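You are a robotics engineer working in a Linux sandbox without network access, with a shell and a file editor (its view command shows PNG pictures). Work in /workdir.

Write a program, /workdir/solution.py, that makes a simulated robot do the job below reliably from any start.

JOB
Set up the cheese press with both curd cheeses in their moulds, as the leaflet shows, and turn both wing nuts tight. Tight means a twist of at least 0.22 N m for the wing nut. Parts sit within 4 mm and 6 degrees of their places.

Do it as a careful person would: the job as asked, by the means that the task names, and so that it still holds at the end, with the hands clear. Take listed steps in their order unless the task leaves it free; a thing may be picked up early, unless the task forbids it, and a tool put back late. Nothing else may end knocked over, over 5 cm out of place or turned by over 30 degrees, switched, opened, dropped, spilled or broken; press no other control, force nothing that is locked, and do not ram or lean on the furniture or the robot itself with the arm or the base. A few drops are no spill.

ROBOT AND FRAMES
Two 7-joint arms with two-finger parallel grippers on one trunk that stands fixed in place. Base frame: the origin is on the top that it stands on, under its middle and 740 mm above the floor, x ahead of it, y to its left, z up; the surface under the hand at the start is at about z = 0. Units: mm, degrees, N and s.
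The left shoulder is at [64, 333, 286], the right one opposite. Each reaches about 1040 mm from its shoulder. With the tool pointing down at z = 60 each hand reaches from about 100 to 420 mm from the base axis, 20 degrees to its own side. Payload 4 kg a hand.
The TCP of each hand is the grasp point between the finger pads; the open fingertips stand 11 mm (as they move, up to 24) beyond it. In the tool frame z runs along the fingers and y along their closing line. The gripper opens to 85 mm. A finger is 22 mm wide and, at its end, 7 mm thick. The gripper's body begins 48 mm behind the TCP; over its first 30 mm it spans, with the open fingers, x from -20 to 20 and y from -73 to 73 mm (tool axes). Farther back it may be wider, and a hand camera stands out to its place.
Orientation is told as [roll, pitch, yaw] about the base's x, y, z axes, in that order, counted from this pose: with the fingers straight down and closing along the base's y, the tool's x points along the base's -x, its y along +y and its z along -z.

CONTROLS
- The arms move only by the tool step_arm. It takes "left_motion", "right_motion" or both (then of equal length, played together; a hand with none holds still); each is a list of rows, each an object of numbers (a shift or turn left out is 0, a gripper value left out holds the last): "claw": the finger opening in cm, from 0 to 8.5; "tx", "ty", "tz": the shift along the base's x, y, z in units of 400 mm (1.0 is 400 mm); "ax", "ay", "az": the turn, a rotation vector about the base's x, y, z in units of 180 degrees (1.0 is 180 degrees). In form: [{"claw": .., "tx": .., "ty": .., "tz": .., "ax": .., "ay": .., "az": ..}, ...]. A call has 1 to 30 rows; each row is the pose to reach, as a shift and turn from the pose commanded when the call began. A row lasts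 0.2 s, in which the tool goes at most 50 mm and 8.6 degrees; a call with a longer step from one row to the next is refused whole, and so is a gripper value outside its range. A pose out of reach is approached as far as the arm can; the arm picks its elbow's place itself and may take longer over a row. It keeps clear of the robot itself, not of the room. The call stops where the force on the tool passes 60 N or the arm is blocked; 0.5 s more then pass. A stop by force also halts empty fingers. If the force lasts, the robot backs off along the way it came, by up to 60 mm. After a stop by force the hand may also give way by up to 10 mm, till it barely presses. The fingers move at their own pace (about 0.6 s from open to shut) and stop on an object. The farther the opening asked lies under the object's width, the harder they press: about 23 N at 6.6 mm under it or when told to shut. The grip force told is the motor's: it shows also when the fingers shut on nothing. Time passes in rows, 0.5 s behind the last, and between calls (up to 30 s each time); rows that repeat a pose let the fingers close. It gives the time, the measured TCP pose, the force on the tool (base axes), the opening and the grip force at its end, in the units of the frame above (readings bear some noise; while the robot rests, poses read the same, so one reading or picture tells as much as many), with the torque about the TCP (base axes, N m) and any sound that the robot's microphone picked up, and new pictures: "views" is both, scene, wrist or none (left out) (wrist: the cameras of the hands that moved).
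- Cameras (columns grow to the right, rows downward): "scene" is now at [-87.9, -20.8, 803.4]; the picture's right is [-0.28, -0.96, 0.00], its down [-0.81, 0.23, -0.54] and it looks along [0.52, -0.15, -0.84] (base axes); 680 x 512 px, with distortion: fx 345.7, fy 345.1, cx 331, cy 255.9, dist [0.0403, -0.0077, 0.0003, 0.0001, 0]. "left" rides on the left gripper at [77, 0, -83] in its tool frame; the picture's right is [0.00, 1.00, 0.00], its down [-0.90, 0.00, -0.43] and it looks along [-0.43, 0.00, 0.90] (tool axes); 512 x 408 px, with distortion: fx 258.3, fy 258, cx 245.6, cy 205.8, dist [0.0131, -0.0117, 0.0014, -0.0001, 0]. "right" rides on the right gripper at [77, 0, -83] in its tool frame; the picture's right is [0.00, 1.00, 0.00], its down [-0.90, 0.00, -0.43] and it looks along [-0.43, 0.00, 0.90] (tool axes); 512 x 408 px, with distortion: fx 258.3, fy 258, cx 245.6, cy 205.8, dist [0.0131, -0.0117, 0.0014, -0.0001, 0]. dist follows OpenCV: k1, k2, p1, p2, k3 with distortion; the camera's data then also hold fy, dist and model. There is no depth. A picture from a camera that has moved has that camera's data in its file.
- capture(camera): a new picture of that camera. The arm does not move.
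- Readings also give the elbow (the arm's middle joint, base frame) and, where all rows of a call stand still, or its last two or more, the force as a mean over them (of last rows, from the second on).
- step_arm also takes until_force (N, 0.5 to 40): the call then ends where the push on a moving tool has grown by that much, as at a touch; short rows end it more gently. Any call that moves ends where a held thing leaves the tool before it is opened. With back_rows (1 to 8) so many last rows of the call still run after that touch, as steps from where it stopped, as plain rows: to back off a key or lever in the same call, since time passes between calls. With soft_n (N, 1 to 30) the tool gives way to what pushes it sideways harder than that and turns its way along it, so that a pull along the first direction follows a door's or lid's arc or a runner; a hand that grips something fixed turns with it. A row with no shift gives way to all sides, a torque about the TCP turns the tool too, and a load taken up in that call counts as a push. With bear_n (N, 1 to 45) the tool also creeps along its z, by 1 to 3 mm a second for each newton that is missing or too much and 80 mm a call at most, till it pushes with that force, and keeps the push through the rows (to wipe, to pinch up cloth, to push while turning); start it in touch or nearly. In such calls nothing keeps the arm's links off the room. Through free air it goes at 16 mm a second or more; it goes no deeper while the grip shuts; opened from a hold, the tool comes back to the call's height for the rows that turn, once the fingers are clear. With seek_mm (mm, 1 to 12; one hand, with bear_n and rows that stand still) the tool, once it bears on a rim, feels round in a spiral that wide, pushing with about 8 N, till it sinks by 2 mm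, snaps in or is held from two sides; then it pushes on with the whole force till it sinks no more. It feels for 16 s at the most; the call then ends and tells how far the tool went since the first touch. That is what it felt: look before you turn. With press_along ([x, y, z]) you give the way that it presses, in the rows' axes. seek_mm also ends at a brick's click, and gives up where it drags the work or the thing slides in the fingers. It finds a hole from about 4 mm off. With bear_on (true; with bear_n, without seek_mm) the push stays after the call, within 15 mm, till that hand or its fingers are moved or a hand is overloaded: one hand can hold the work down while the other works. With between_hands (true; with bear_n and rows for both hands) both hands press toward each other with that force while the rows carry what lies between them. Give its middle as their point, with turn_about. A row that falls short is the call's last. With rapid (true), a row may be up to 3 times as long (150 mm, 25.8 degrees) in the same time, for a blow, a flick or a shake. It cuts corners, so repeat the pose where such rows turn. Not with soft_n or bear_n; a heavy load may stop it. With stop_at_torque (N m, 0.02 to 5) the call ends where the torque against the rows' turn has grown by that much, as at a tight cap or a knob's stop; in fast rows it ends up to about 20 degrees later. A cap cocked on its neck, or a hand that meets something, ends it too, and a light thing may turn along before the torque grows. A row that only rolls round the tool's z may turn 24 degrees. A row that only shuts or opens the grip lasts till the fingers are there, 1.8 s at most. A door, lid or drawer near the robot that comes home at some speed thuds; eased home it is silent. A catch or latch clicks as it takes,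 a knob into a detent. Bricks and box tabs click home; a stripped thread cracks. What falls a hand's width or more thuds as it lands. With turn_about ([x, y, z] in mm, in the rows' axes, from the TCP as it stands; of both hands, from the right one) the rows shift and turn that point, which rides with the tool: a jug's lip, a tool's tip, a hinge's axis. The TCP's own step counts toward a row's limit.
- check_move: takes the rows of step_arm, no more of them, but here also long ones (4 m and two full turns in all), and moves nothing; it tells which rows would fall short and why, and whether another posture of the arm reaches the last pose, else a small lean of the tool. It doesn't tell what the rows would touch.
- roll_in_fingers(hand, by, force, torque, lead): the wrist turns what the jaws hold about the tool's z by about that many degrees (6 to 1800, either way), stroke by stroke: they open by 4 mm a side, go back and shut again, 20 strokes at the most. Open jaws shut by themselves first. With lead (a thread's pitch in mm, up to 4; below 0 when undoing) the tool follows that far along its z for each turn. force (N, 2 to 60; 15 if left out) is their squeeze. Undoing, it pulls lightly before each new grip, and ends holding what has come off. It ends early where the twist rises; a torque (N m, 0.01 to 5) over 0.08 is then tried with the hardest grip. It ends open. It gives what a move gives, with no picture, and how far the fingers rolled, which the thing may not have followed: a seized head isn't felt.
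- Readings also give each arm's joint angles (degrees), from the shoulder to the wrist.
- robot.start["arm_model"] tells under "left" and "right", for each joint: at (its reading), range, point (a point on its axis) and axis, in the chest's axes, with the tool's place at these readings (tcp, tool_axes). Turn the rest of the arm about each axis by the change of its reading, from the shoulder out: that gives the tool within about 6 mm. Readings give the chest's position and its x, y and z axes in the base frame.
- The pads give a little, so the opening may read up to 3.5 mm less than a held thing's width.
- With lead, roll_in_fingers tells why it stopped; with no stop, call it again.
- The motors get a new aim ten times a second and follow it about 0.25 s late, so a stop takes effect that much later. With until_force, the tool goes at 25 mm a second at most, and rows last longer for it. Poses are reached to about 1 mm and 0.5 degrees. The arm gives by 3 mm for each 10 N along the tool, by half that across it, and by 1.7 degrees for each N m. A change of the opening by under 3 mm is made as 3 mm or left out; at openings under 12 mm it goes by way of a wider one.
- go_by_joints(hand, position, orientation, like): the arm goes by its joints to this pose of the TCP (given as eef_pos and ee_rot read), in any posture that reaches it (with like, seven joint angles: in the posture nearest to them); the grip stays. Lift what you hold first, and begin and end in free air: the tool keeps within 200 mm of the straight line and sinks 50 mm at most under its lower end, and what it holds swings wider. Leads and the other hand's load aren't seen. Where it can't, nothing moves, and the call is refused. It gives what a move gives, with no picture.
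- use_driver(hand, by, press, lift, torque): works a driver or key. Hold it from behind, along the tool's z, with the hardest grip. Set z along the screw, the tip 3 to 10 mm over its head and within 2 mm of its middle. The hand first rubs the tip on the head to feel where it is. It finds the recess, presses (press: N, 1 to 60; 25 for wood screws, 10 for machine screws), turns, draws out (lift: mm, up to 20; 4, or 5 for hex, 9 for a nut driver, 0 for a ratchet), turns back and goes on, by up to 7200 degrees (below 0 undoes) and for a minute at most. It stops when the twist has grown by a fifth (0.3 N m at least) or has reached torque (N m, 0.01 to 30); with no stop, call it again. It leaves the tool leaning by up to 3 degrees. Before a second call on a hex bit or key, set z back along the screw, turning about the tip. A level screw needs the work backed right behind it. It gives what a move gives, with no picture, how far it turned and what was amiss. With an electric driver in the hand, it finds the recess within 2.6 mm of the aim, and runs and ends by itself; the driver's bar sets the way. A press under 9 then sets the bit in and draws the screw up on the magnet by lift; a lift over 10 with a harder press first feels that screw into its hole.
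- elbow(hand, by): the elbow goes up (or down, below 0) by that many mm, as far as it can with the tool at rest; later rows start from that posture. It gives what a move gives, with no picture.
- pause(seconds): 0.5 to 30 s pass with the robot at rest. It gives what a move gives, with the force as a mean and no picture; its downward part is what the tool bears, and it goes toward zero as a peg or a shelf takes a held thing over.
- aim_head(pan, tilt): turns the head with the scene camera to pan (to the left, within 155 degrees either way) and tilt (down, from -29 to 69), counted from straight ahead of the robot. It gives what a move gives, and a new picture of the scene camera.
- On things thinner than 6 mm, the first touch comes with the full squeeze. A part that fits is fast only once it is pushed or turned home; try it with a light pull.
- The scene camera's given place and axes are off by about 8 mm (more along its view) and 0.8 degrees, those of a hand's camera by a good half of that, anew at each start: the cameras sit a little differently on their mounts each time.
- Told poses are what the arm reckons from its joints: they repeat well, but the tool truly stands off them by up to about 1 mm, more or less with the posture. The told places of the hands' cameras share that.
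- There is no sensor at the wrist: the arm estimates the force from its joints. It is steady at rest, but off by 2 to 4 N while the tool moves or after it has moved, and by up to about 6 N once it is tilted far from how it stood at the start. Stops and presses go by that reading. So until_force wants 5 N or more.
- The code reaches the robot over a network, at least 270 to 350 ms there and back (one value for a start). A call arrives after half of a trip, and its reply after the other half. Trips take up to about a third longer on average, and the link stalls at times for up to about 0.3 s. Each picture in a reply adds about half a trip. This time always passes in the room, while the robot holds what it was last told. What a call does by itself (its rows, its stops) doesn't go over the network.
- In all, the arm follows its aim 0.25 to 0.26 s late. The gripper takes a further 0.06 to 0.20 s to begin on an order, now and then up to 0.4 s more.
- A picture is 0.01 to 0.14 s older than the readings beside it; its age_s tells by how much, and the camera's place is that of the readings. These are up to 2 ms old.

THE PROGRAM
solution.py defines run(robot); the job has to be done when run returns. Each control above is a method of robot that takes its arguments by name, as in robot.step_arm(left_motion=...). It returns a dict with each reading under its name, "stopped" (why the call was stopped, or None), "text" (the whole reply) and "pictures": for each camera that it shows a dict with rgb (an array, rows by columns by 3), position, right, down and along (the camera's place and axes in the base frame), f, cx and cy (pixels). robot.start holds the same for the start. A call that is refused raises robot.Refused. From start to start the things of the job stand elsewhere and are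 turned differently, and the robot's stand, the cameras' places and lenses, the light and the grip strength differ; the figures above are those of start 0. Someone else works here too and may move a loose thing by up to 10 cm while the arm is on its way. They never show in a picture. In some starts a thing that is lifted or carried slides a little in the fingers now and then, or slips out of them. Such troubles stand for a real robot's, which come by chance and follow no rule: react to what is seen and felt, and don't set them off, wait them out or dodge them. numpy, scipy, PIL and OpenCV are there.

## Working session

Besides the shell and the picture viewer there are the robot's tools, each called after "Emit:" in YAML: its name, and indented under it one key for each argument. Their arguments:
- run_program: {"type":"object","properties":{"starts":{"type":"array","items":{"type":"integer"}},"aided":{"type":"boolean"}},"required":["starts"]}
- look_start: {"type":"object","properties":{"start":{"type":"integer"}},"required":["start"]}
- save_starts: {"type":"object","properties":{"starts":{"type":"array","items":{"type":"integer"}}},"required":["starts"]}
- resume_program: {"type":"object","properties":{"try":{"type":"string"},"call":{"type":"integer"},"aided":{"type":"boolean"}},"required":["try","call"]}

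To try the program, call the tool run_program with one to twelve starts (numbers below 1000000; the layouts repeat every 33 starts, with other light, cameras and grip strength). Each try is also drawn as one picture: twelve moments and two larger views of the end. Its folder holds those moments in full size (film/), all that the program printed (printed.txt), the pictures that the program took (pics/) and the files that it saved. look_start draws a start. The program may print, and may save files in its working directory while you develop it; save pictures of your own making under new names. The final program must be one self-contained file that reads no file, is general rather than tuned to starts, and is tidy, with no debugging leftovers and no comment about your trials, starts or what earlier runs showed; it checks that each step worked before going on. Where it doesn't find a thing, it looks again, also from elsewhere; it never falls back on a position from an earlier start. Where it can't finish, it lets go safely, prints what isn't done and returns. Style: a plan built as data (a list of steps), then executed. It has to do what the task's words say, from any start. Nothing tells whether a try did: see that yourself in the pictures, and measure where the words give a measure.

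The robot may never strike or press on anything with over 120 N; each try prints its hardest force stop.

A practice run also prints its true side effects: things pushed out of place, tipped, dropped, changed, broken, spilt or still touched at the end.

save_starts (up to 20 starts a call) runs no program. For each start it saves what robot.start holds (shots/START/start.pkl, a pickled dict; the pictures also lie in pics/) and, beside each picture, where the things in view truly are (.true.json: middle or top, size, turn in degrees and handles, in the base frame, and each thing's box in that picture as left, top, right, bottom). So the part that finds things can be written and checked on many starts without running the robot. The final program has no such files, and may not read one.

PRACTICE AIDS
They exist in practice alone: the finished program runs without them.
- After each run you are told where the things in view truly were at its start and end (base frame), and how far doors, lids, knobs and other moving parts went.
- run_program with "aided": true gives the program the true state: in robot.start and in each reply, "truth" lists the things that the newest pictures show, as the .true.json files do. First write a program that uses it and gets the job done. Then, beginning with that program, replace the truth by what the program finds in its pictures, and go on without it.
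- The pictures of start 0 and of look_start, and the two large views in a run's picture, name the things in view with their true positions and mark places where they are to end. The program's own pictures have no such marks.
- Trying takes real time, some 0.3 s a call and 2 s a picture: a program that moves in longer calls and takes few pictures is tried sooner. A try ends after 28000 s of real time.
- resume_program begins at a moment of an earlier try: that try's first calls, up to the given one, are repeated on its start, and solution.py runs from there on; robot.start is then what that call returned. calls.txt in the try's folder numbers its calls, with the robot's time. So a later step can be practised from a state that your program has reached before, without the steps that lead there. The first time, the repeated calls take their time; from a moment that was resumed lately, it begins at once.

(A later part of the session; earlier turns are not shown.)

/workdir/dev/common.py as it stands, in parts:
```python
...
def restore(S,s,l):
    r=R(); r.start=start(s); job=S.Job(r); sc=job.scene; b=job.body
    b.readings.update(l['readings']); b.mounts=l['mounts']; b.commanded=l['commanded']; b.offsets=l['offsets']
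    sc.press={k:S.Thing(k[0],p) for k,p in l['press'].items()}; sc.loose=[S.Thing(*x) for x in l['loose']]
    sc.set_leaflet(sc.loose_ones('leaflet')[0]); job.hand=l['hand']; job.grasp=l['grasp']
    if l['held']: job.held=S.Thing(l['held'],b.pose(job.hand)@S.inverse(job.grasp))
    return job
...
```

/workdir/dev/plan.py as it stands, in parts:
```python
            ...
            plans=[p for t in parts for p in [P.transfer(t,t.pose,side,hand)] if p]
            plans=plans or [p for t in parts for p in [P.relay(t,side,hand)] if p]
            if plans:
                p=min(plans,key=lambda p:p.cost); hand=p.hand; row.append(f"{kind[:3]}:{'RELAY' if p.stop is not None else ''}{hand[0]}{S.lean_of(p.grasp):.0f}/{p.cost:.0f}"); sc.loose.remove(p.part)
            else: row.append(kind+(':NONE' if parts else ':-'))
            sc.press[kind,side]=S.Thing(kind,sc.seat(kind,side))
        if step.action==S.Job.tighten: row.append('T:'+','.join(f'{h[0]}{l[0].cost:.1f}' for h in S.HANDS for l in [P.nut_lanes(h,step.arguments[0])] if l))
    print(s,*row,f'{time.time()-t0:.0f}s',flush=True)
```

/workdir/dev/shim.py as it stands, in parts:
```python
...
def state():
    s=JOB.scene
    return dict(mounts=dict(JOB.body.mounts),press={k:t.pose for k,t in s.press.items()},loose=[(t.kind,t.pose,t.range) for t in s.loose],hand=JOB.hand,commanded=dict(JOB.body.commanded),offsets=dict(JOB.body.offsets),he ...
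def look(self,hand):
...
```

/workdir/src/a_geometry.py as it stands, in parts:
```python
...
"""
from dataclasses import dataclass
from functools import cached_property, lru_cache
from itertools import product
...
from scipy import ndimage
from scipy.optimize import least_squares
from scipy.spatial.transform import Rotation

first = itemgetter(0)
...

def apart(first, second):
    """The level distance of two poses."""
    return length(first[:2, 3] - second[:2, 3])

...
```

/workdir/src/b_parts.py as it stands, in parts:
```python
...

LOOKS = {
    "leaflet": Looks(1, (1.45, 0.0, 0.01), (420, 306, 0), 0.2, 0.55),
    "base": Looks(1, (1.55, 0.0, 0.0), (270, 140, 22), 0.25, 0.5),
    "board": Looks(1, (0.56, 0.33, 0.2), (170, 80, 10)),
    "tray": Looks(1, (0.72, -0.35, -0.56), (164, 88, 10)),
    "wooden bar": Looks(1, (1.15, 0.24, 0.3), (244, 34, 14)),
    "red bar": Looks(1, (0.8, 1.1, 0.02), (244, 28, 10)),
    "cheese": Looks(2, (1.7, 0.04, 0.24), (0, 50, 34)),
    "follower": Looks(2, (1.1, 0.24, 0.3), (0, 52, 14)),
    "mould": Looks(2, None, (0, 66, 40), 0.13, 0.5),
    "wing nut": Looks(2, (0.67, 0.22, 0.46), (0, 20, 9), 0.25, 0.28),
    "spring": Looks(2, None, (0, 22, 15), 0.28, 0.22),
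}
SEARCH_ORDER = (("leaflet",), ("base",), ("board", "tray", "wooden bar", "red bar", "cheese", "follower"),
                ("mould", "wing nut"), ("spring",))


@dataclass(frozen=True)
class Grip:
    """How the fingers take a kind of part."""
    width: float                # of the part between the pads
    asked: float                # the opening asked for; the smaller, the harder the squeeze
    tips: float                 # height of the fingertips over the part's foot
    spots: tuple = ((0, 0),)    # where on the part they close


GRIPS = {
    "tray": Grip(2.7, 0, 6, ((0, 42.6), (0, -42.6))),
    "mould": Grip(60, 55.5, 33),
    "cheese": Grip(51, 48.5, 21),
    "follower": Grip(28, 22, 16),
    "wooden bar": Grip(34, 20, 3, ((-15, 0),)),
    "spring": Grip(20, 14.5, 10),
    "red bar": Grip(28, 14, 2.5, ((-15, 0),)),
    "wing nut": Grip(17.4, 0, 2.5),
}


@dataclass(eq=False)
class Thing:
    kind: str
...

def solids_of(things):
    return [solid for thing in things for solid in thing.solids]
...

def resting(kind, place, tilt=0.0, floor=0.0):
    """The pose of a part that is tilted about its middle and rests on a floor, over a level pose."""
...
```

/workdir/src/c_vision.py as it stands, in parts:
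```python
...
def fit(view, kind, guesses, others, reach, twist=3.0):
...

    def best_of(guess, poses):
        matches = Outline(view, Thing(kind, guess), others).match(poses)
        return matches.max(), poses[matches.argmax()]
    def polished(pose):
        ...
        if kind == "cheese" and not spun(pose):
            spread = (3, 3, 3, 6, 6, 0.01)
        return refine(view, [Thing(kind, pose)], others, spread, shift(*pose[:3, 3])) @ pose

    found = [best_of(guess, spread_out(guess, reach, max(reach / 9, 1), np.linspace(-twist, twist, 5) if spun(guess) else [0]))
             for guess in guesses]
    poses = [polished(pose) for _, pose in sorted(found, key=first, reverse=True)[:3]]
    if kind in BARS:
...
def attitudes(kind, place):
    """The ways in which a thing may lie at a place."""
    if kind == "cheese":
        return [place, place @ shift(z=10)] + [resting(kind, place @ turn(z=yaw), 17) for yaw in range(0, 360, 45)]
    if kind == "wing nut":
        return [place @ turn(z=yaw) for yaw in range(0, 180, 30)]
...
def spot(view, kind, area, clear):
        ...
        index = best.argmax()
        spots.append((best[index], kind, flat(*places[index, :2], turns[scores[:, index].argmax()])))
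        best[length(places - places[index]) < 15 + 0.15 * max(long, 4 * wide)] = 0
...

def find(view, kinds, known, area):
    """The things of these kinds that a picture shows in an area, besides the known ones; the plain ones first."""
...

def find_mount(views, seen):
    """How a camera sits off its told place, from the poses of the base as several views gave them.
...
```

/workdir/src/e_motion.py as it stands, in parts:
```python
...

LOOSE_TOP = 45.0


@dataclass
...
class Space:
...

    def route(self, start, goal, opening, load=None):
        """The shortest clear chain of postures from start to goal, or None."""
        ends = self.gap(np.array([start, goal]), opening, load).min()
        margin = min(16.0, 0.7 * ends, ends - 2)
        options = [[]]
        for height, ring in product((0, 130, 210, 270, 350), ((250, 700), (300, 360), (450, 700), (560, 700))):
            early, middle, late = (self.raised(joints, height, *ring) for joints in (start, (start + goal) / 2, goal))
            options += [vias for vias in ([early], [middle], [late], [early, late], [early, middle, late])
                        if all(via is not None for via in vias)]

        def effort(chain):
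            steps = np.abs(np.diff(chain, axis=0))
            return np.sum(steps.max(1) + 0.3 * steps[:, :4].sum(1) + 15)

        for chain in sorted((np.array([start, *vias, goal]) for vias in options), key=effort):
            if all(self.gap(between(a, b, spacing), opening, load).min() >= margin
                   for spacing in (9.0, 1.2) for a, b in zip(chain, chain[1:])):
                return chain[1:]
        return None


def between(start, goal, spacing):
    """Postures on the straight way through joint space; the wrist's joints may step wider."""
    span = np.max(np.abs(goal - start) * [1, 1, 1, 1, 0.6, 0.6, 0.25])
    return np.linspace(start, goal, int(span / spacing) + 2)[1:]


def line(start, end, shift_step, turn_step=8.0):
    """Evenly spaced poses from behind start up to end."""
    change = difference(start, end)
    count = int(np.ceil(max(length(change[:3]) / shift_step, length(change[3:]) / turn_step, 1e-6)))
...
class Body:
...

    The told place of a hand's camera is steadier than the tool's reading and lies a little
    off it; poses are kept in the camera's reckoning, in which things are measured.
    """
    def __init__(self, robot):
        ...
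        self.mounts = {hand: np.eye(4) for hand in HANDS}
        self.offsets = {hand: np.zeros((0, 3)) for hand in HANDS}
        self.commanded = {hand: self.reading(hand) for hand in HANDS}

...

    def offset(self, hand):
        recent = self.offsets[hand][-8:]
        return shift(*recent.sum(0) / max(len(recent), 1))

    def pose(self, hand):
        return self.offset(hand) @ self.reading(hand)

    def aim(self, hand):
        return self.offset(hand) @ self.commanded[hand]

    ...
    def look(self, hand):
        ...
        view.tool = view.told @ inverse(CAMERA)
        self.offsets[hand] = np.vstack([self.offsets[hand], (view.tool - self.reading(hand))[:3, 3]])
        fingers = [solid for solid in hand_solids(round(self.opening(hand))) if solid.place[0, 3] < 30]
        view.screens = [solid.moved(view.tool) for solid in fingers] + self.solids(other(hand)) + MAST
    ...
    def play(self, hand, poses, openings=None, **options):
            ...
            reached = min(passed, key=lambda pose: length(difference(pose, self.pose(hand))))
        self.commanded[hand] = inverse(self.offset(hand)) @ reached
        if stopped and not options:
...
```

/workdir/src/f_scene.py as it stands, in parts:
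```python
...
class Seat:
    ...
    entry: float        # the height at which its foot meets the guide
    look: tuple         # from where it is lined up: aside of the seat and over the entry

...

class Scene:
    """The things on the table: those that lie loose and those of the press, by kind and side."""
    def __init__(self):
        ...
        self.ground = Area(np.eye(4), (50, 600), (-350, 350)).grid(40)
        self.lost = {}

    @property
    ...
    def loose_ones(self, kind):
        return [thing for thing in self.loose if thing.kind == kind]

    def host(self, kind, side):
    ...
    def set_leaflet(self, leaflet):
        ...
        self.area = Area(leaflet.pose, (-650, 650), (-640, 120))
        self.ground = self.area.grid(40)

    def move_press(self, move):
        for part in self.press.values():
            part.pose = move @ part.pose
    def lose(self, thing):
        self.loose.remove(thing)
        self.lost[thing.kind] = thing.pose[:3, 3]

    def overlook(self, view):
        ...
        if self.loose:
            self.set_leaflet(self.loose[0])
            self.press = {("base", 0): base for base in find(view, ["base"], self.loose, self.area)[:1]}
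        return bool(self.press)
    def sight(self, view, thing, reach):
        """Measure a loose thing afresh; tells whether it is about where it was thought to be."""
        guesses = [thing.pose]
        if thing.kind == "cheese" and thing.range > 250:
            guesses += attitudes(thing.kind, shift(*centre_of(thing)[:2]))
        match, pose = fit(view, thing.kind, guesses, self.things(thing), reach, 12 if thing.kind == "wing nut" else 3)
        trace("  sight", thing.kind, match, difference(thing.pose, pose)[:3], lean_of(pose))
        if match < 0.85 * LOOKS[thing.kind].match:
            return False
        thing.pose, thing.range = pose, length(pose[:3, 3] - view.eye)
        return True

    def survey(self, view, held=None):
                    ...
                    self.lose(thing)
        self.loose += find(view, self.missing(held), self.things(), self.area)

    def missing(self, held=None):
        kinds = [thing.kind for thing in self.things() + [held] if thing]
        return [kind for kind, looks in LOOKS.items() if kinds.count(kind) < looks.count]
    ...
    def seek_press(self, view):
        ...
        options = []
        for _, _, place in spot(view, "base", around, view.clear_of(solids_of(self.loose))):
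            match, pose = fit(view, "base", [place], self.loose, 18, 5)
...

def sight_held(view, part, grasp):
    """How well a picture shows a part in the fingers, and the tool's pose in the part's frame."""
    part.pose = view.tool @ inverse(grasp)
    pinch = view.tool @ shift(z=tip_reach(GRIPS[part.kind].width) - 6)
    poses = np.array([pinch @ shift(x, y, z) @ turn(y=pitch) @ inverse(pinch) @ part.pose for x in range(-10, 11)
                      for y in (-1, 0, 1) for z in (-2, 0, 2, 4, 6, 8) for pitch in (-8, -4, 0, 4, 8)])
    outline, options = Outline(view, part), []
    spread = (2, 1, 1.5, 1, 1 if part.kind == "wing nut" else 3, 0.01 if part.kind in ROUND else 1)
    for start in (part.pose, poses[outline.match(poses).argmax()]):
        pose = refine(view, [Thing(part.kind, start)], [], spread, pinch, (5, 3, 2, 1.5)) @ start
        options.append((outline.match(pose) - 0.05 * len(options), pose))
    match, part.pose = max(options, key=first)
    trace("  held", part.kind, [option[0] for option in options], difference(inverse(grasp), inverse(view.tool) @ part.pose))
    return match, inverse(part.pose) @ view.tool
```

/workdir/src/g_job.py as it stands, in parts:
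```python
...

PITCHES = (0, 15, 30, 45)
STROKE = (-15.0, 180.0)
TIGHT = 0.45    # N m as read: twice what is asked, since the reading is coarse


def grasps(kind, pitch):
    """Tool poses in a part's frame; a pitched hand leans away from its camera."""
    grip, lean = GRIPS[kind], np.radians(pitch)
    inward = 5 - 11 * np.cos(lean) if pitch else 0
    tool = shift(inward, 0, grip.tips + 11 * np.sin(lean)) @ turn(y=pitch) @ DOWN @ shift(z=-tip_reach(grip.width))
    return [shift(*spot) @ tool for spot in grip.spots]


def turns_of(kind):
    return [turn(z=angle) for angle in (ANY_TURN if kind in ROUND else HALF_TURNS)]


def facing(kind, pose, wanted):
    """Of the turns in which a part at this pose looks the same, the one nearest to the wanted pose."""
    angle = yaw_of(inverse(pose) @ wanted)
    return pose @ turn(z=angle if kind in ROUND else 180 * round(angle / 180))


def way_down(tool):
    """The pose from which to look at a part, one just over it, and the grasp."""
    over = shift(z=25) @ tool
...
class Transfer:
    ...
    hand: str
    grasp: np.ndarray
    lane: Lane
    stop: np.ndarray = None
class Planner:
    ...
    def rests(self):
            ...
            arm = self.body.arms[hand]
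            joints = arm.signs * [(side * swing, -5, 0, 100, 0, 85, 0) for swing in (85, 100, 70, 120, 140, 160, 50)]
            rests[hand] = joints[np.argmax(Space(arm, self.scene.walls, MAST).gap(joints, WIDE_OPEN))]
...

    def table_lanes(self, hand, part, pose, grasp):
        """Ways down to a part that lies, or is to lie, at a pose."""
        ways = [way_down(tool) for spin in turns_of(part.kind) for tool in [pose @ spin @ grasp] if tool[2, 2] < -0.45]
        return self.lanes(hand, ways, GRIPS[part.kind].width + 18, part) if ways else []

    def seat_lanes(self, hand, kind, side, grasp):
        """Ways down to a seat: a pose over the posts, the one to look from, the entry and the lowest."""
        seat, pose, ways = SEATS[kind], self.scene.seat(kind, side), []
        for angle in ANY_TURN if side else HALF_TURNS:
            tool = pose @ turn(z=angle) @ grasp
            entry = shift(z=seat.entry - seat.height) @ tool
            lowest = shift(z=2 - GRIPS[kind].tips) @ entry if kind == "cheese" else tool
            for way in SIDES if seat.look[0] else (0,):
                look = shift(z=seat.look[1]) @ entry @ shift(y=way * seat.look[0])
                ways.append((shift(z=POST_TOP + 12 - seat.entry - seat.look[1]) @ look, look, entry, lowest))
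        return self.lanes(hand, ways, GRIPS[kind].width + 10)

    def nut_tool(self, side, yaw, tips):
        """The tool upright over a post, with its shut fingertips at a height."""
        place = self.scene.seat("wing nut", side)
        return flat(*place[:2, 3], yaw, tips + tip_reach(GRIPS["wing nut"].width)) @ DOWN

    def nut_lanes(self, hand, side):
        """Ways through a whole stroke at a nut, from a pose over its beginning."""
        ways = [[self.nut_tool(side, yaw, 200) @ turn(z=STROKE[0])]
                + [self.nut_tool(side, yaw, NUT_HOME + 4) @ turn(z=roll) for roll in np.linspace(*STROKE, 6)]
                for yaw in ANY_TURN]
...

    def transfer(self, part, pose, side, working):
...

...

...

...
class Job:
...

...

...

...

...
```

```bash
cd /workdir/src; python3 - <<'E'
import re
def edit(f,*pairs):
    s=open(f).read()
    for a,b in pairs:
        assert s.count(a)==1,(f,a,s.count(a)); s=s.replace(a,b)
    open(f,'w').write(s)
open('/workdir/dev/ed.py','w').write('''def edit(f,*pairs):
    f='/workdir/src/'+f if '/' not in f else f
    s=open(f).read()
    for a,b in pairs:
        assert s.count(a)==1,(f,a,s.count(a)); s=s.replace(a,b)
    open(f,'w').write(s)
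def cut(f,a,b,new):
    f='/workdir/src/'+f if '/' not in f else f
    s=open(f).read(); assert s.count(a)==1,(a,s.count(a)); i=s.index(a); j=s.index(b,i+1) if b else len(s)
    open(f,'w').write(s[:i]+new+s[j:])
''')
E
cd /workdir/dev; python3 - <<'E'
from ed import *
edit('a_geometry.py',("from scipy.optimize import least_squares\n","from scipy.optimize import least_squares\nfrom scipy.sparse.csgraph import dijkstra\n"),
("from dataclasses import dataclass\n","from dataclasses import dataclass, replace\n"),
("def apart(first, second):\n    \"\"\"The level distance of two poses.\"\"\"\n    return length(first[:2, 3] - second[:2, 3])","def apart(one, another):\n    \"\"\"The level distance of two poses.\"\"\"\n    return length(one[:2, 3] - another[:2, 3])"))
cut('b_parts.py','LOOKS = {','def solids_of','''LOOKS = {
    "leaflet": Looks(1, (1.45, 0.0, 0.01), (420, 306, 0), 0.2, 0.55),
    "base": Looks(1, (1.55, 0.0, 0.0), (270, 140, 22), 0.25, 0.5),
    "board": Looks(1, (0.56, 0.33, 0.2), (170, 80, 10), 0.25, 0.58),
    "tray": Looks(1, (0.72, -0.35, -0.56), (164, 88, 10)),
    "wooden bar": Looks(1, (1.15, 0.24, 0.3), (244, 34, 14), 0.25, 0.58),
    "red bar": Looks(1, (0.8, 1.1, 0.02), (244, 28, 10), 0.25, 0.55),
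    "cheese": Looks(2, (1.7, 0.04, 0.24), (0, 50, 34)),
    "follower": Looks(2, (1.1, 0.24, 0.3), (0, 52, 14)),
    "mould": Looks(2, None, (0, 66, 40), 0.13, 0.5),
    "wing nut": Looks(2, (0.67, 0.22, 0.46), (0, 20, 9), 0.25, 0.32),
    "spring": Looks(2, None, (0, 22, 15), 0.28, 0.3),
}
SEARCH_ORDER = (("leaflet",), ("base",), ("board", "tray", "wooden bar", "red bar"), ("cheese", "follower"),
                ("mould", "wing nut"), ("spring",))


@dataclass(frozen=True)
class Grip:
    """A way for the fingers to take a kind of part."""
    width: float                # of the part between the pads
    asked: float                # the opening asked for; the smaller, the harder the squeeze
    tips: float                 # height of the fingertips over the part's foot
    spot: tuple = (0, 0, 0)     # where on the part they close, and how they are turned
    toll: float = 0.0           # how much less it is liked than the best one
    firm: bool = True           # whether it will do for setting the part into the press


BAR_SPOTS = (((-15, 0, 0), 0), ((-60, 0, 0), 3), ((55, 0, 0), 3))
GRIPS = {
    "tray": [Grip(2.7, 0, 6, (0, s * 42.6, 0)) for s in SIDES] + [Grip(2.7, 0, 6, (s * 80.6, 0, 90), 3, False) for s in SIDES],
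    "mould": [Grip(60, 55.5, 33)],
    "cheese": [Grip(51, 48.3, 21)],
    "follower": [Grip(28, 20, 16)],
    "wooden bar": [Grip(34, 20, 3, *spot) for spot in BAR_SPOTS],
    "spring": [Grip(20, 14.5, 10)],
    "red bar": [Grip(28, 14, 2.5, *spot) for spot in BAR_SPOTS],
    "wing nut": [Grip(17.4, 0, 2.5, (0, 0, yaw), abs(yaw) / 12) for yaw in (0, 20, -20)] + [Grip(45, 30, 7, (0, 0, 90), 1, False)],
}


@dataclass(eq=False)
class Thing:
    kind: str
    pose: np.ndarray
    range: float = np.inf   # from how far it was last measured
    sure: bool = True       # whether a picture has shown it beyond doubt

    @property
    def solids(self):
        return [solid.moved(self.pose) for solid in SOLIDS[self.kind]]

    @property
    def skin(self):
        return carry(self.pose, part_skin(self.kind))

    def overlaps(self, another):
        """Whether both cannot be there."""
        return (length(centre_of(self) - centre_of(another)) < 12
                or clearance(self.skin[None], 0, another.solids, 1)[0] < -4.5 and "board" not in (self.kind, another.kind))


''')
cut('b_parts.py','def resting(',None,'''def resting(kind, place, tilt=0.0):
    """The pose of a part that is tilted about its middle and rests on a level pose."""
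    pose = turn(y=tilt) @ shift(z=-height_of(kind) / 2)
    return place @ shift(z=-carry(pose, part_skin(kind))[:, 2].min()) @ pose


def bedded(cheese, things):
    """The pose in which a cheese rests where it is: on the table, on the board, or leaning on the board's edge."""
    middle = centre_of(cheese)
    for board in (thing for thing in things if thing.kind == "board"):
        local, (long, wide, high) = carry(inverse(board.pose), middle)[:2], board.solids[0].half
        x, y = local - np.clip(local, (-long, -wide), (long, wide))
        if np.hypot(x, y) < 1:
            return shift(*middle[:2], 2 * high)
        if np.hypot(x, y) < 25:
            away = yaw_of(board.pose) + np.degrees(np.arctan2(y, x))
            return resting("cheese", flat(*middle[:2], away), 27.5 - 0.63 * np.hypot(x, y))
    return shift(*middle[:2])
''')
edit('c_vision.py',('''    def best_of(guess, poses):
        matches''','''    def best_near(guess):
        poses = spread_out(guess, reach, max(reach / 9, 1), np.linspace(-twist, twist, 5) if spun(guess) else [0])
        if kind == "cheese" and not spun(guess):
            poses = np.array([bedded(Thing(kind, pose), others) for pose in poses])
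        return best_of(guess, poses)

    def best_of(guess, poses):
        matches'''),
("spread = (3, 3, 3, 6, 6, 0.01)","spread = (3, 3, 0.7, 1.5, 1.5, 0.01)"),
('''    found = [best_of(guess, spread_out(guess, reach, max(reach / 9, 1), np.linspace(-twist, twist, 5) if spun(guess) else [0]))
             for guess in guesses]
    poses = [polished(pose) for _, pose in sorted(found, key=first, reverse=True)[:3]]''','''    poses = [polished(pose) for _, pose in sorted(map(best_near, guesses), key=first, reverse=True)[:3]]'''),
('''    if kind == "cheese":
        return [place, place @ shift(z=10)] + [resting(kind, place @ turn(z=yaw), 17) for yaw in range(0, 360, 45)]
''',''))
cut('c_vision.py','def find(view','def find_mount','''def beyond_doubt(kind, match):
    return match > LOOKS[kind].match + 0.13


def find(view, kinds, known, area):
    """The things of these kinds that a picture shows in an area, besides the known ones; the plain ones first."""
    found = []
    for group in ([kind for kind in group if kind in kinds] for group in SEARCH_ORDER):
        others = known + [thing for thing in found if thing.sure]
        cover = solids_of(thing for thing in others if thing.kind != "board" or "wooden bar" in group)
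        clear, fits = view.clear_of(cover) if group else None, []
        for kind in group:
            for _, place in spot(view, kind, area, clear):
                reach, twist = 9 + LOOKS[kind].face[1] / 12, 12 if kind == "wing nut" else 5
                match, pose = fit(view, kind, attitudes(kind, place), others, reach, twist)
                fits.append((match, Thing(kind, pose, length(pose[:3, 3] - view.eye), beyond_doubt(kind, match))))
        for match, thing in sorted(fits, key=first, reverse=True):
            share = Outline(view, thing, others).share
            trace("    candidate", thing.kind, thing.pose[:3, 3], match, share)
            if (match > LOOKS[thing.kind].match and share > (0.5 if thing.kind == "leaflet" else 0.7)
                    and not any(thing.overlaps(near) for near in known + found)):
                found.append(thing)
    return found


''')
edit('c_vision.py',("spots.append((best[index], kind, flat(","spots.append((best[index], flat("))
cut('e_motion.py','    def route(','def between','''    def route(self, start, goal, opening, load=None):
        """The shortest clear chain of postures from start to goal, or None."""
        ends = self.gap(np.array([start, goal]), opening, load).min()
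        margin = min(16.0, 0.7 * ends, ends - 2)
        marks = (start, (start + goal) / 2, goal)
        vias = [self.raised(joints, height, *ring) for joints, height, ring
                in product(marks, (0, 130, 210, 270, 350), ((250, 700), (300, 360), (450, 700), (560, 700)))]
        vias += [np.r_[joints[0], self.arm.signs[1:6] * fold, joints[6]] for joints, fold in product(marks, FOLDS)]
        vias = np.unique(np.round([via for via in vias if via is not None], 1), axis=0)
        nodes = np.vstack([start, goal, vias[self.gap(vias, opening, load) >= margin]])
        steps = np.abs(nodes[:, None] - nodes)
        efforts = steps.max(2) + 0.3 * steps[..., :4].sum(2) + 15

        @lru_cache(maxsize=None)
        def clear(leg):
            return all(self.gap(between(*nodes[list(leg)], spacing), opening, load).min() >= margin for spacing in (9, 1.2))

        while True:
            onward, chain = dijkstra(efforts, indices=1, return_predecessors=True)[1], [0]
            if onward[0] < 0:
                return None
            while chain[-1] != 1:
                chain.append(onward[chain[-1]])
            blocked = next((leg for leg in zip(chain, chain[1:]) if not clear(leg)), None)
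            if blocked is None:
                return nodes[chain[1:]]
            efforts[blocked] = efforts[blocked[::-1]] = np.inf


''')
edit('e_motion.py',("LOOSE_TOP = 45.0\n","LOOSE_TOP = 45.0\nFOLDS = ((-5, 0, 100, 0, 85), (-25, 0, 95, 0, 110), (5, 0, 60, 0, 112))    # joints 2 to 6 of an arm that is drawn in\n"),
('''    The told place of a hand's camera is steadier than the tool's reading and lies a little
    off it; poses are kept in the camera's reckoning, in which things are measured.''','''    The told place of a hand's camera lies a little off the commanded pose, by an amount that
    changes with the posture; poses are kept in the camera's reckoning, in which things are measured.'''),
("        self.offsets = {hand: np.zeros((0, 3)) for hand in HANDS}\n","        self.offsets = {hand: np.eye(4) for hand in HANDS}\n        self.looked_from = np.eye(4)\n"),
('''    def offset(self, hand):
        recent = self.offsets[hand][-8:]
        return shift(*recent.sum(0) / max(len(recent), 1))

''',''),
("return self.offset(hand) @ self.reading(hand)","return self.offsets[hand] @ self.reading(hand)"),
("return self.offset(hand) @ self.commanded[hand]","return self.offsets[hand] @ self.commanded[hand]"),
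("inverse(self.offset(hand)) @ reached","inverse(self.offsets[hand]) @ reached"),
("        self.offsets[hand] = np.vstack([self.offsets[hand], (view.tool - self.reading(hand))[:3, 3]])\n",
 "        share = 0.6 if length(difference(self.looked_from, view.tool)) < 70 else 1.0\n        self.offsets[hand][:3, 3] += share * (view.tool - self.aim(hand))[:3, 3]\n        self.looked_from = view.tool\n"))
cut('f_scene.py','    look: tuple','class Scene','''    look: tuple         # from where it is lined up: behind the seat, aside of it and over the entry


SEATS = {
    "tray": Seat("base", 0, 24, 34, (0, 0, 55)),
    "mould": Seat("tray", RING_SPAN, 28, 42, (0, 0, 45)),
    "cheese": Seat("mould", RING_SPAN, 32, 76, (0, 0, 45)),
    "follower": Seat("mould", RING_SPAN, 66, 76, (0, 0, 45)),
    "wooden bar": Seat("base", 0, 93.5, POST_TOP, (0, 55, 12)),
    "spring": Seat("base", POST_SPAN, 109.5, POST_TOP, (12, 22, 12)),
    "red bar": Seat("base", 0, 133.5, POST_TOP, (0, 50, 12)),
    "wing nut": Seat("base", POST_SPAN, 153.5, POST_TOP, (12, 20, 12)),
}
NUT_HOME, THREAD_PITCH = 146.0, 1.25


''')
edit('f_scene.py',("        self.lost = {}\n","        self.lost, self.refuted = {}, []\n"),
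('''        return [thing for thing in self.loose if thing.kind == kind]
''','''        """The loose things of a kind; doubtful ones only if there is no other."""
        things = [thing for thing in self.loose if thing.kind == kind]
        return [thing for thing in things if thing.sure] or things
'''),
("        self.ground = self.area.grid(40)\n\n    def move","        ground = self.area.grid(40)\n        self.ground = ground[leaflet.solids[1].distance(ground) > 10]\n\n    def move"),
('''        self.lost[thing.kind] = thing.pose[:3, 3]
''','''        if thing.sure:
            self.lost[thing.kind] = thing.pose[:3, 3]
        else:
            self.refuted.append(thing)
'''),
('''        guesses = [thing.pose]
        if thing.kind == "cheese" and thing.range > 250:
            guesses += attitudes(thing.kind, shift(*centre_of(thing)[:2]))
        match, pose = fit(view, thing.kind, guesses, self.things(thing), reach, 12 if thing.kind == "wing nut" else 3)
''','''        others = [near for near in self.things(thing) if near.sure]
        match, pose = fit(view, thing.kind, [thing.pose], others, reach, 12 if thing.kind == "wing nut" else 3)
'''),
("        thing.pose, thing.range = pose, length(pose[:3, 3] - view.eye)\n","        thing.pose, thing.range = pose, length(pose[:3, 3] - view.eye)\n        thing.sure = thing.sure or beyond_doubt(thing.kind, match)\n"),
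('''        self.loose += find(view, self.missing(held), self.things(), self.area)
''','''        found = [thing for thing in find(view, self.missing(held), [known for known in self.things() if known.sure], self.area)
                 if thing.sure or not any(thing.kind == old.kind and thing.overlaps(old) for old in self.refuted)]
        self.loose = [old for old in self.loose if not any(thing.overlaps(old) for thing in found)] + found
        self.loose = [thing for thing in self.loose if thing.sure or thing.kind in self.missing(held)]
'''),
("for thing in self.things() + [held] if thing]","for thing in self.things() + [held] if thing and thing.sure]"),
("for _, _, place in spot(","for _, place in spot("),
('''            self.set_leaflet(self.loose[0])
            self.press = {("base", 0): base for base''','''            self.loose[0].sure = True
            self.set_leaflet(self.loose[0])
            self.press = {("base", 0): Thing("base", base.pose) for base'''))
cut('f_scene.py','def sight_held',None,'''def sight_held(view, part, grasp):
    """Measure how a part sits in the fingers; tells how well the picture shows it there."""
    part.pose = view.tool @ inverse(grasp.pose)
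    pinch = view.tool @ shift(z=tip_reach(grasp.grip.width) - 6)
    poses = np.array([pinch @ shift(x, y, z) @ turn(y=pitch) @ inverse(pinch) @ part.pose for x in range(-10, 11)
                      for y in (-1, 0, 1) for z in (-2, 0, 2, 4, 6, 8) for pitch in (-8, -4, 0, 4, 8)])
    outline, options = Outline(view, part), []
    spread = (2, 1, 1.5, 1, 1 if part.kind == "wing nut" else 3, 0.01 if part.kind in ROUND else 1)
    for start in (part.pose, poses[outline.match(poses).argmax()]):
        pose = refine(view, [Thing(part.kind, start)], [], spread, pinch, (5, 3, 2, 1.5)) @ start
        options.append((outline.match(pose) - 0.05 * len(options), pose))
    match, part.pose = max(options, key=first)
    trace("  held", part.kind, [option[0] for option in options], difference(inverse(grasp.pose), inverse(view.tool) @ part.pose))
    grasp.pose = inverse(part.pose) @ view.tool
    return match
''')
cut('g_job.py','PITCHES = (','def turns_of','''PITCHES = (0, 15, 30, 45)
NUT_GRIP, NUT_OPENING = GRIPS["wing nut"][0], 60.0
STROKE = (-15.0, 180.0)
TIGHT = 0.6     # N m as read: well over what is asked, since the reading is coarse


@dataclass
class Grasp:
    grip: Grip
    pose: np.ndarray    # of the tool, in the part's frame
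    toll: float


def grasps(kind):
    """The ways to hold a part, the best liked first; a pitched hand leans away from its camera."""
    options = []
    for grip, pitch in product(GRIPS[kind], PITCHES):
        lean = np.radians(pitch)
        tips = shift(5 - 11 * np.cos(lean) if pitch else 0, 0, grip.tips + 11 * np.sin(lean))
        pose = flat(*grip.spot) @ tips @ turn(y=pitch) @ DOWN @ shift(z=-tip_reach(grip.width))
        options.append(Grasp(grip, pose, grip.toll + pitch / 15))
    return sorted(options, key=lambda grasp: grasp.toll)


''')
edit('g_job.py',("    grasp: np.ndarray\n    lane","    grasp: Grasp\n    lane"),
("joints = arm.signs * [(side * swing, -5, 0, 100, 0, 85, 0) for","joints = arm.signs * [(side * swing, *FOLDS[0], 0) for"))
cut('g_job.py','    def table_lanes','    def free_places','''    def table_lanes(self, hand, part, pose, grasp):
        """Ways down to a part that lies, or is to lie, at a pose."""
        ways = [way_down(tool) for spin in turns_of(part.kind) for tool in [pose @ spin @ grasp.pose] if tool[2, 2] < -0.45]
        return self.lanes(hand, ways, grasp.grip.width + 18, part) if ways else []

    def seat_lanes(self, hand, kind, side, grasp):
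        """Ways down to a seat: a pose over the posts, the one to look from, the entry and the lowest."""
        seat, ways = SEATS[kind], []
        back, aside, over = seat.look
        for angle, way in product(ANY_TURN if side else HALF_TURNS, SIDES if aside else (0,)):
            entry = self.scene.seat(kind, side) @ flat(0, 0, angle, seat.entry - seat.height)
            places = (shift(back, way * aside, POST_TOP + 12 - seat.entry), shift(back, way * aside, over), np.eye(4),
                      shift(z=2 - grasp.grip.tips if kind == "cheese" else seat.height - seat.entry))
            ways.append([entry @ place @ grasp.pose for place in places])
        return self.lanes(hand, ways, grasp.grip.width + 10) if grasp.grip.firm else []

    def nut_tool(self, side, yaw, tips):
        """The tool upright over a post, with its shut fingertips at a height."""
        place = self.scene.seat("wing nut", side)
        return flat(*place[:2, 3], yaw, tips + tip_reach(NUT_GRIP.width)) @ DOWN

    def nut_lanes(self, hand, side):
        """Ways through a whole stroke at a nut, from a pose over its beginning."""
        ways = [[self.nut_tool(side, yaw, 200) @ turn(z=STROKE[0])]
                + [self.nut_tool(side, yaw, NUT_HOME + 4) @ turn(z=roll) for roll in np.linspace(*STROKE, 6)]
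                for yaw in ANY_TURN]
        return self.lanes(hand, ways, NUT_OPENING, self.scene.press["wing nut", side])

    def transfer(self, part, pose, side, working):
        """The best way to take a part from a pose straight to its seat, or None."""
        options = []
        for grasp, hand in product(grasps(part.kind), HANDS):
            if grasp.grip.firm and all(option.cost > 2 + grasp.toll for option in options):
                picks = self.table_lanes(hand, part, pose, grasp)
                seats = picks and self.seat_lanes(hand, part.kind, side, grasp)
                if seats:
                    cost = picks[0].cost + seats[0].cost + grasp.toll + 0.4 * (hand != working)
                    options.append(Transfer(cost, part, hand, grasp, picks[0]))
        return min(options, key=lambda option: option.cost, default=None)

''')
cut('g_job.py','    def relay(','    def vantage','''    def relay(self, part, side):
        """A way to take a part to a free place from which it can go to its seat, or None."""
        picks = [Transfer(lanes[0].cost + grasp.toll, part, hand, grasp, lanes[0])
                 for grasp, hand in product(grasps(part.kind), HANDS)
                 for lanes in [self.table_lanes(hand, part, part.pose, grasp)] if lanes]
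        picks, options = sorted(picks, key=lambda pick: pick.cost)[:4], []
        for place in self.free_places(part, self.scene.base.pose[:3, 3])[:60] if picks else ():
            for pick in picks:
                drops = self.table_lanes(pick.hand, part, place, pick.grasp)
                if drops:
                    onward = self.transfer(part, place, side, pick.hand)
                    if onward:
                        options.append(replace(pick, cost=pick.cost + drops[0].cost + onward.cost, stop=place))
                    break
            if len(options) == 4:
                break
        return min(options, key=lambda option: option.cost, default=None)

''')
edit('g_job.py',("load = carry(inverse(self.grasp), part_skin","load = carry(inverse(self.grasp.pose), part_skin"),
("            match, self.grasp = sight_held(view, self.held, self.grasp)\n            if not self.grips() or match < 0.2:","            if not self.grips() or sight_held(view, self.held, self.grasp) < 0.2:"),
('''        grip = GRIPS[self.held.kind]
        return max(grip.asked + 0.7, grip.width - 4.5) < self.body.opening(self.hand) < grip.width + 3''',
'''        width = self.grasp.grip.width
        return max(1.0, width - 4.5) < self.body.opening(self.hand) < width + 3 and self.body.squeeze(self.hand) > 1.2'''),
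('''        shown = view.shows(ground + (0, 0, 5), solids_of(self.scene.things())) & view.frames(view.project(ground), 30)
        self.unseen = self.unseen * np.where(shown, np.clip((length(ground - view.eye) / 600) ** 6, 0.03, 1), 1)''',
'''        shown = view.shows(ground + (0, 0, 5), solids_of(self.scene.things()))
        doubt = np.where(shown, np.clip((length(ground - view.eye) / 600) ** 6, 0.03, 0.8), 0.6)
        self.unseen = self.unseen * np.where(view.frames(view.project(ground), 30), doubt, 1)'''),
("self.explore(lambda: not set(self.scene.missing()) & set(SEATS), 6)","self.explore(lambda: not self.scene.missing(), 8)"),
('''        self.explore(lambda: scene.loose_ones(kind), 12)
''','''        self.explore(lambda: any(part.sure for part in scene.loose_ones(kind)), 3)
        self.explore(lambda: scene.loose_ones(kind), 9)
'''))
cut('g_job.py','    def pick(self','    # -------------------------------------------------------------- building','''    def pick(self, plan):
        body, scene, hand, part, grasp = self.body, self.scene, plan.hand, plan.part, plan.grasp
        wanted, opening = plan.lane.tools[-1] @ inverse(grasp.pose), grasp.grip.width + 18
        self.use(hand)
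        self.travel(hand, plan.lane.joints)
        view = self.look()
        if not scene.sight(view, part, 12):
            scene.lose(part)
        self.survey(view)
        if part not in scene.loose:
            raise Trouble(f"the {part.kind} is not where it was")
        way = np.array(way_down(facing(part.kind, part.pose, wanted) @ grasp.pose))
        if not self.planner.lanes(hand, [way], opening, part, least=0.5):
            raise Trouble(f"the {part.kind} has to be taken another way")
        body.glide(hand, way[1], step=15, opening=opening)
        if not scene.sight(self.look(), part, 3):
            scene.lose(part)
            raise Trouble(f"the {part.kind} is not where it was")
        part.pose = facing(part.kind, part.pose, wanted)
        top, over, goal = way_down(part.pose @ grasp.pose)
        if self.lower(shift(z=20) @ goal, goal, step=(4, 4), seat=goal, force=8) > 3:
            raise Trouble(f"the fingers do not get down beside the {part.kind}")
        body.set_fingers(hand, grasp.grip.asked)
        trace("  closed", body.opening(hand), body.squeeze(hand))
        scene.loose.remove(part)
        self.held, self.grasp, part.sure = part, grasp, True
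        if not self.grips():
            raise Trouble(f"the fingers missed the {part.kind}")
        body.glide(hand, over, top, step=(8, 20))
        self.look()

    def let_go(self):
        part, self.held = self.held, None
        self.body.set_fingers(self.hand, self.grasp.grip.width + 10)
        return part

    def set_down(self, places):
        """Set what the hand holds on the table, at the first of these places that it can reach."""
        body, hand, part = self.body, self.hand, self.held
        lane = next((lanes[0] for place in places for lanes in [self.planner.table_lanes(hand, part, place, self.grasp)]
                     if lanes), None)
        if lane is None:
            raise Trouble(f"there is no place for the {part.kind}")
        place = lane.tools[-1] @ inverse(self.grasp.pose)
        self.travel(hand, lane.joints)
        self.survey(self.look())
        if clearance(Thing(part.kind, place).skin[None], 0, solids_of(self.scene.things()))[0] < 10:
            raise Trouble(f"the place for the {part.kind} is taken")
        top, over, goal = way_down(place @ self.grasp.pose)
        body.glide(hand, over, step=15)
        self.lower(shift(z=4) @ goal, shift(z=-2) @ goal, step=(4, 1.2), seat=goal, force=6)
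        self.scene.loose.append(Thing(self.let_go().kind, place))
        body.glide(hand, over, top, step=(8, 20))

    def fetch(self, kind, side):
        """Take up a part so that it can go to its seat, by way of a stop if no one grasp does for both."""
        self.seek(kind)
        parts, planner = self.scene.loose_ones(kind), self.planner
        plans = [plan for part in parts for plan in [planner.transfer(part, part.pose, side, self.hand)] if plan]
        plans = plans or [plan for part in parts for plan in [planner.relay(part, side)] if plan]
        if not plans:
            for part in parts:
                self.scene.lose(part)
            raise Trouble(f"no hand can take the {kind} to the press")
        plan = min(plans, key=lambda plan: plan.cost)
        trace("FETCH", kind, side, plan.hand, plan.cost, plan.part.pose[:3, 3], lean_of(plan.grasp.pose), plan.grasp.grip.spot, plan.stop is not None)
        self.pick(plan)
        if plan.stop is not None:
            self.set_down([plan.stop])

''')
cut('g_job.py','        top, look, entry, _ = lanes','    def stand_clear','''        top, look, entry, _ = lanes[0].tools
        spin = turn(z=yaw_of(inverse(scene.seat(kind, side)) @ entry @ inverse(self.grasp.pose)))

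        def tool(height):
            return shift(z=height - seat.height) @ scene.seat(kind, side) @ spin @ self.grasp.pose

        self.travel(hand, lanes[0].joints)
        if seat.entry < POST_TOP:
            self.sight_press()
            body.glide(hand, tool(seat.entry + seat.look[2]), step=12)
        self.sight_press(scene.host(kind, side))
        for _ in range(3):
            planned = tool(seat.entry + 8)
            body.glide(hand, planned, step=10)
            self.look()
            if np.abs(difference(planned, tool(seat.entry + 8))).max() < 1.5:
                break
        if kind == "cheese":
            goal = tool(seat.entry + 2 - self.grasp.grip.tips)
            above = self.lower(tool(seat.entry + 4), goal, step=(2, 1.5), seat=goal)
        else:
            heights = (seat.entry + 4, seat.entry - 5, seat.height + 4, seat.height - (1.5 if kind == "follower" else 3))
            above = self.lower(*map(tool, heights), step=(2, 1.2, 5, 1.2), seat=tool(seat.height))
            if above > 3:
                body.play(hand, [body.aim(hand)] * 2, bear_n=7, seek_mm=3, press_along=[0, 0, -1])
                above = body.pose(hand)[2, 3] - tool(seat.height)[2, 3]
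                trace("  felt", above, difference(tool(seat.height), body.pose(hand)), body.readings["text"][:400])
        if above > 3:
            body.glide(hand, tool(seat.entry + 10), step=6)
            raise Trouble(f"the {kind} jams {above:.0f} mm over its seat")
        part = scene.press[kind, side] = self.let_go()
        part.pose = scene.seat(kind, side) @ spin
        body.glide(hand, tool(seat.entry + 10), look, step=(10, 25))
        body.set_fingers(hand, WIDE_OPEN)
        seated = self.seated(part)
        body.glide(hand, top, step=25)
        if not seated and not self.seated(part):
            scene.lost[kind] = scene.press.pop((kind, side)).pose[:3, 3]
            raise Trouble(f"the {kind} is not in its seat")

    def seated(self, part):
        """Whether a picture shows a part of the press where it belongs."""
        view, others, kind = self.look(), self.scene.things(part), part.kind
        pose = refine(view, [part], others, (2, 2, 1, 0.5, 0.5, 0.01 if kind in ROUND else 1), reaches=(5, 3, 2)) @ part.pose
        match = Outline(view, part, others).match(pose)
        view.balance(self.scene.ground, solids_of(others))
        colour = np.mean(view.sample(view.likeness(kind).astype(np.float32), view.project(carry(pose, probes(kind)[0]))))
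        trace("  seated", kind, match, colour, difference(part.pose, pose))
        if match < 0.6 * LOOKS[kind].match or apart(pose, part.pose) > 3.5 or SEATS[kind].host == "mould" and colour < 0.15:
            return False
        part.pose = flat(*pose[:2, 3], yaw_of(pose), SEATS[kind].height)
        return True

    # -------------------------------------------------------------- the wing nuts

    def sight_nut(self, side):
        """Measure how a wing nut is turned and how far down its post it is."""
        view, nut = self.sight_press(), self.scene.press["wing nut", side]
        place, others = self.scene.seat("wing nut", side), self.scene.things(nut)
        poses = np.array([flat(*place[:2, 3], yaw, height) for yaw in range(0, 180, 3)
                          for height in np.arange(NUT_HOME - 3, NUT_HOME + 11, 0.7)]).reshape(12, -1, 4, 4)
        matches = np.array([Outline(view, Thing("wing nut", group[len(group) // 2]), others).match(group) for group in poses])
        pose = poses.reshape(-1, 4, 4)[matches.argmax()]
        pose = refine(view, [Thing("wing nut", pose)], others, (0.2, 0.5, 2, 0.01, 0.01, 3), pose @ inverse(pose)[:, :] @ flat(*pose[:2, 3], yaw_of(view.tool), pose[2, 3])) @ pose
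        match = Outline(view, Thing("wing nut", pose), others).match(pose)
        trace("  nut", side, match, pose[:3, 3] - place[:3, 3], pose[2, 3], yaw_of(pose))
        if match < 0.25:
            raise Trouble("the wing nut is not on its post")
        nut.pose = pose
        return nut

    def screw(self, side, tight):
        """Turn a wing nut down its post by half turns: till it is just over the bar, or till it is tight."""
        body, planner = self.body, self.planner
        options = [(lanes[0].cost + 0.6 * (hand != self.hand), hand, lanes[0]) for hand in HANDS
                   for lanes in [planner.nut_lanes(hand, side)] if lanes]
        if not options:
            raise Trouble("no hand can turn the wing nut")
        _, hand, lane = min(options, key=first)
        yaw = yaw_of(lane.tools[-1] @ turn(z=-STROKE[1]) @ DOWN)
        self.use(hand)
        self.travel(hand, lane.joints)
        nut = self.sight_nut(side)
        trace("SCREW", side, hand, lane.cost, lane.joints)
        roll, height = (yaw - yaw_of(nut.pose) - STROKE[0]) % 180 + STROKE[0], nut.pose[2, 3]
        body.glide(hand, planner.nut_tool(side, yaw, 200) @ turn(z=roll), opening=NUT_OPENING)
        idle, is_tight = [], False
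        while not is_tight and height > NUT_HOME + (-4 if tight else 1.0):
            home = planner.nut_tool(side, yaw, max(NUT_HOME + 4, height + 2.5))
            if idle:
                roll = STROKE[0]
                rolls = np.r_[STROKE[1], np.linspace(STROKE[1], roll, 16), roll, roll]
                body.play(hand, [home @ turn(z=angle) for angle in rolls], [NUT_OPENING] * 18 + [0])
            else:
                body.glide(hand, home @ turn(z=roll), step=8)
                body.set_fingers(hand, 0)
            if abs(body.opening(hand) - NUT_GRIP.width) > 3.5:
                body.set_fingers(hand, NUT_OPENING)
                raise Trouble("the fingers missed the wing nut")
            is_tight = self.turn_nut(home, roll, np.median(idle or [0]), pressed=len(idle) < 2 and height > NUT_HOME + 4)
            idle.append(body.twist(hand))
            height -= THREAD_PITCH * (STROKE[1] - max(roll, 0)) / 360
        if is_tight:
            body.glide(hand, body.aim(hand) @ turn(z=-15))
        body.set_fingers(hand, NUT_OPENING)
        body.glide(hand, shift(z=200 + tip_reach(NUT_GRIP.width) - body.aim(hand)[2, 3]) @ body.aim(hand), step=15)
        if self.sight_nut(side).pose[2, 3] > NUT_HOME + 3:
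            raise Trouble("the wing nut has not come down to the bar")
        if tight and not is_tight:
            raise Trouble("the wing nut is not tight yet")

    def turn_nut(self, home, roll, idle, pressed):
        """One stroke, in small steps once the twist rises; tells whether the nut is tight."""
        body, hand, careful = self.body, self.hand, 0
        while roll < STROKE[1] - 1:
            goal = roll + 3 if careful else STROKE[1]
            rolls = np.linspace(roll, goal, int((goal - roll) / 9) + 2)[1:]
            options = {"bear_n": 5} if pressed and not careful else {}
            stopped = body.play(hand, [home @ turn(z=angle) for angle in rolls], stop_at_torque=0.55, **options)
            roll = goal + (yaw_of(inverse(home @ turn(z=goal)) @ body.aim(hand)) - 10) % -360 + 10 if stopped else goal
            twist = body.twist(hand) - max(idle, 0)
            trace("  turn", stopped and stopped[:60], roll, body.twist(hand), body.opening(hand), body.pose(hand)[2, 3], body.force(hand), body.joints(hand)[[2, 6]])
            if twist > TIGHT:
                return True
            careful = 10 if stopped else max(careful - 1, 0)
        return False

''')
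edit('g_job.py',("pose @ inverse(pose)[:, :] @ flat(*pose[:2, 3], yaw_of(view.tool), pose[2, 3])","flat(*pose[:2, 3], yaw_of(view.tool), pose[2, 3])"))
edit('h_plan.py',('''    plan += [Step(f"turn the {names[side]}wing nut tight", Job.tighten, (side,)) for side in SIDES]
''','''    plan += [Step("turn the first wing nut down to the bar", Job.screw, (-1, False)),
             Step("turn the second wing nut tight", Job.screw, (1, True)),
             Step("turn the first wing nut tight", Job.screw, (-1, True)),
             Step("try the second wing nut again", Job.screw, (1, True))]
'''),("ATTEMPTS = 7","ATTEMPTS = 10"))
edit('/workdir/dev/shim.py',("(t.kind,t.pose,t.range) for","(t.kind,t.pose,t.range,t.sure) for"),("offsets=dict(JOB.body.offsets)","offsets={h:o.copy() for h,o in JOB.body.offsets.items()}"),("grasp=JOB.grasp,","grasp=JOB.grasp and (JOB.grasp.grip.__dict__,JOB.grasp.pose),"))
edit('/workdir/dev/common.py',("job.grasp=l['grasp']","g=l['grasp']; job.grasp=None if g is None else S.Grasp(S.Grip(**g[0]),g[1],0) if isinstance(g,tuple) else S.Grasp(S.GRIPS[l['held'] or 'mould'][0],g,0)"),("S.inverse(job.grasp))","S.inverse(job.grasp.pose))"),("b.offsets=l['offsets']","b.offsets={h:o.copy() if o.shape==(4,4) else np.eye(4) for h,o in l['offsets'].items()}"))
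edit('/workdir/dev/plan.py',("P.relay(t,side,hand)","P.relay(t,side)"),("S.lean_of(p.grasp):.0f}","S.lean_of(p.grasp.pose):.0f}{'*' if p.grasp.grip.toll else ''}"),("step.action==S.Job.tighten","step.action==S.Job.screw and step.text.endswith('tight')"))
E
(python3 plan.py 5 7 23 0 2 & python3 plan.py 25 11 1 12; wait)
```

```text
25 tra:l0/3 mou:l0/1 mou:l0/1 che:r0/4 che:r0/5 fol:r0/2 fol:r0/3 woo:r0/2 spr:r0/3 spr:r0/3 red:r15/4 win:r0/2 win:r15*/8 T:l2.8,r2.1 T:l1.9,r2.0 15s
5 tra:l0/3 mou:l0/2 mou:l0/2 che:l0/4 che:l0/4 fol:l0/3 fol:l0/3 woo:l0/3 spr:l0/3 spr:r30/5 red:l0/2 win:l0/3 win:l30*/7 T:l1.7,r1.4 T:l1.5,r1.6 18s
7 tra:l0/3 mou:l0/1 mou:l30/4 che:l0/3 che:l0/4 fol:l0/2 fol:l0/2 woo:l0/4 spr:l0/3 spr:r30/5 red:l0/3 win:l0/3 win:l30*/6 T:l2.0,r1.4 T:l2.0,r1.5 17s
11 tra:l0/3 mou:l0/2 mou:r0/3 che:l0/4 che:l0/4 fol:l0/3 fol:l0/4 woo:RELAYr45*/11 spr:r0/3 spr:l0/3 red:l0/2 win:l0/2 win:l0/2 T:l1.5,r1.5 T:l1.5,r1.4 21s
1 tra:l0/3 mou:l0/1 mou:r0/3 che:r0/3 che:r0/4 fol:r0/3 fol:l0/3 woo:l0/2 spr:r0/3 spr:r0/3 red:r0/1 win:l0/2 win:l0/2 T:l1.9,r1.6 T:l2.0,r1.5 12s
23 tra:l0/3 mou:l0/1 mou:l0/1 che:l0/3 che:l15/4 fol:l0/2 fol:l15/4 woo:l0/3 spr:l30/4 spr:l45/8 red:l0/1 win:r0/2 wing nut:NONE T:l2.0,r1.4 T:l2.0,r1.5 14s
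12 tra:r0/3 mou:l0/2 mou:l0/1 che:r0/4 che:r0/4 fol:l0/3 fol:l0/2 woo:r0/4 spr:l0/3 spr:l15/4 red:r0/2 win:r0/2 win:l0/4 T:l1.9,r1.9 T:l1.9,r1.5 10s
0 tra:l0/3 mou:l0/2 mou:l0/2 che:r0/4 che:r15/6 fol:l0/3 fol:l0/2 woo:r0/4 spr:r0/3 spr:r30/5 red:r0/2 win:r0/2 win:l0/5 T:l5.2 T:l2.0,r2.0 11s
2 tra:l0/3 mou:l0/2 mou:l0/3 che:l0/3 che:r0/4 fol:l15/5 fol:l30/5 woo:l0/4 spr:l0/3 spr:l30/6 red:l0/2 win:l0/2 win:l15/4 T:l2.6,r1.4 T:l1.5,r1.4 16s
```

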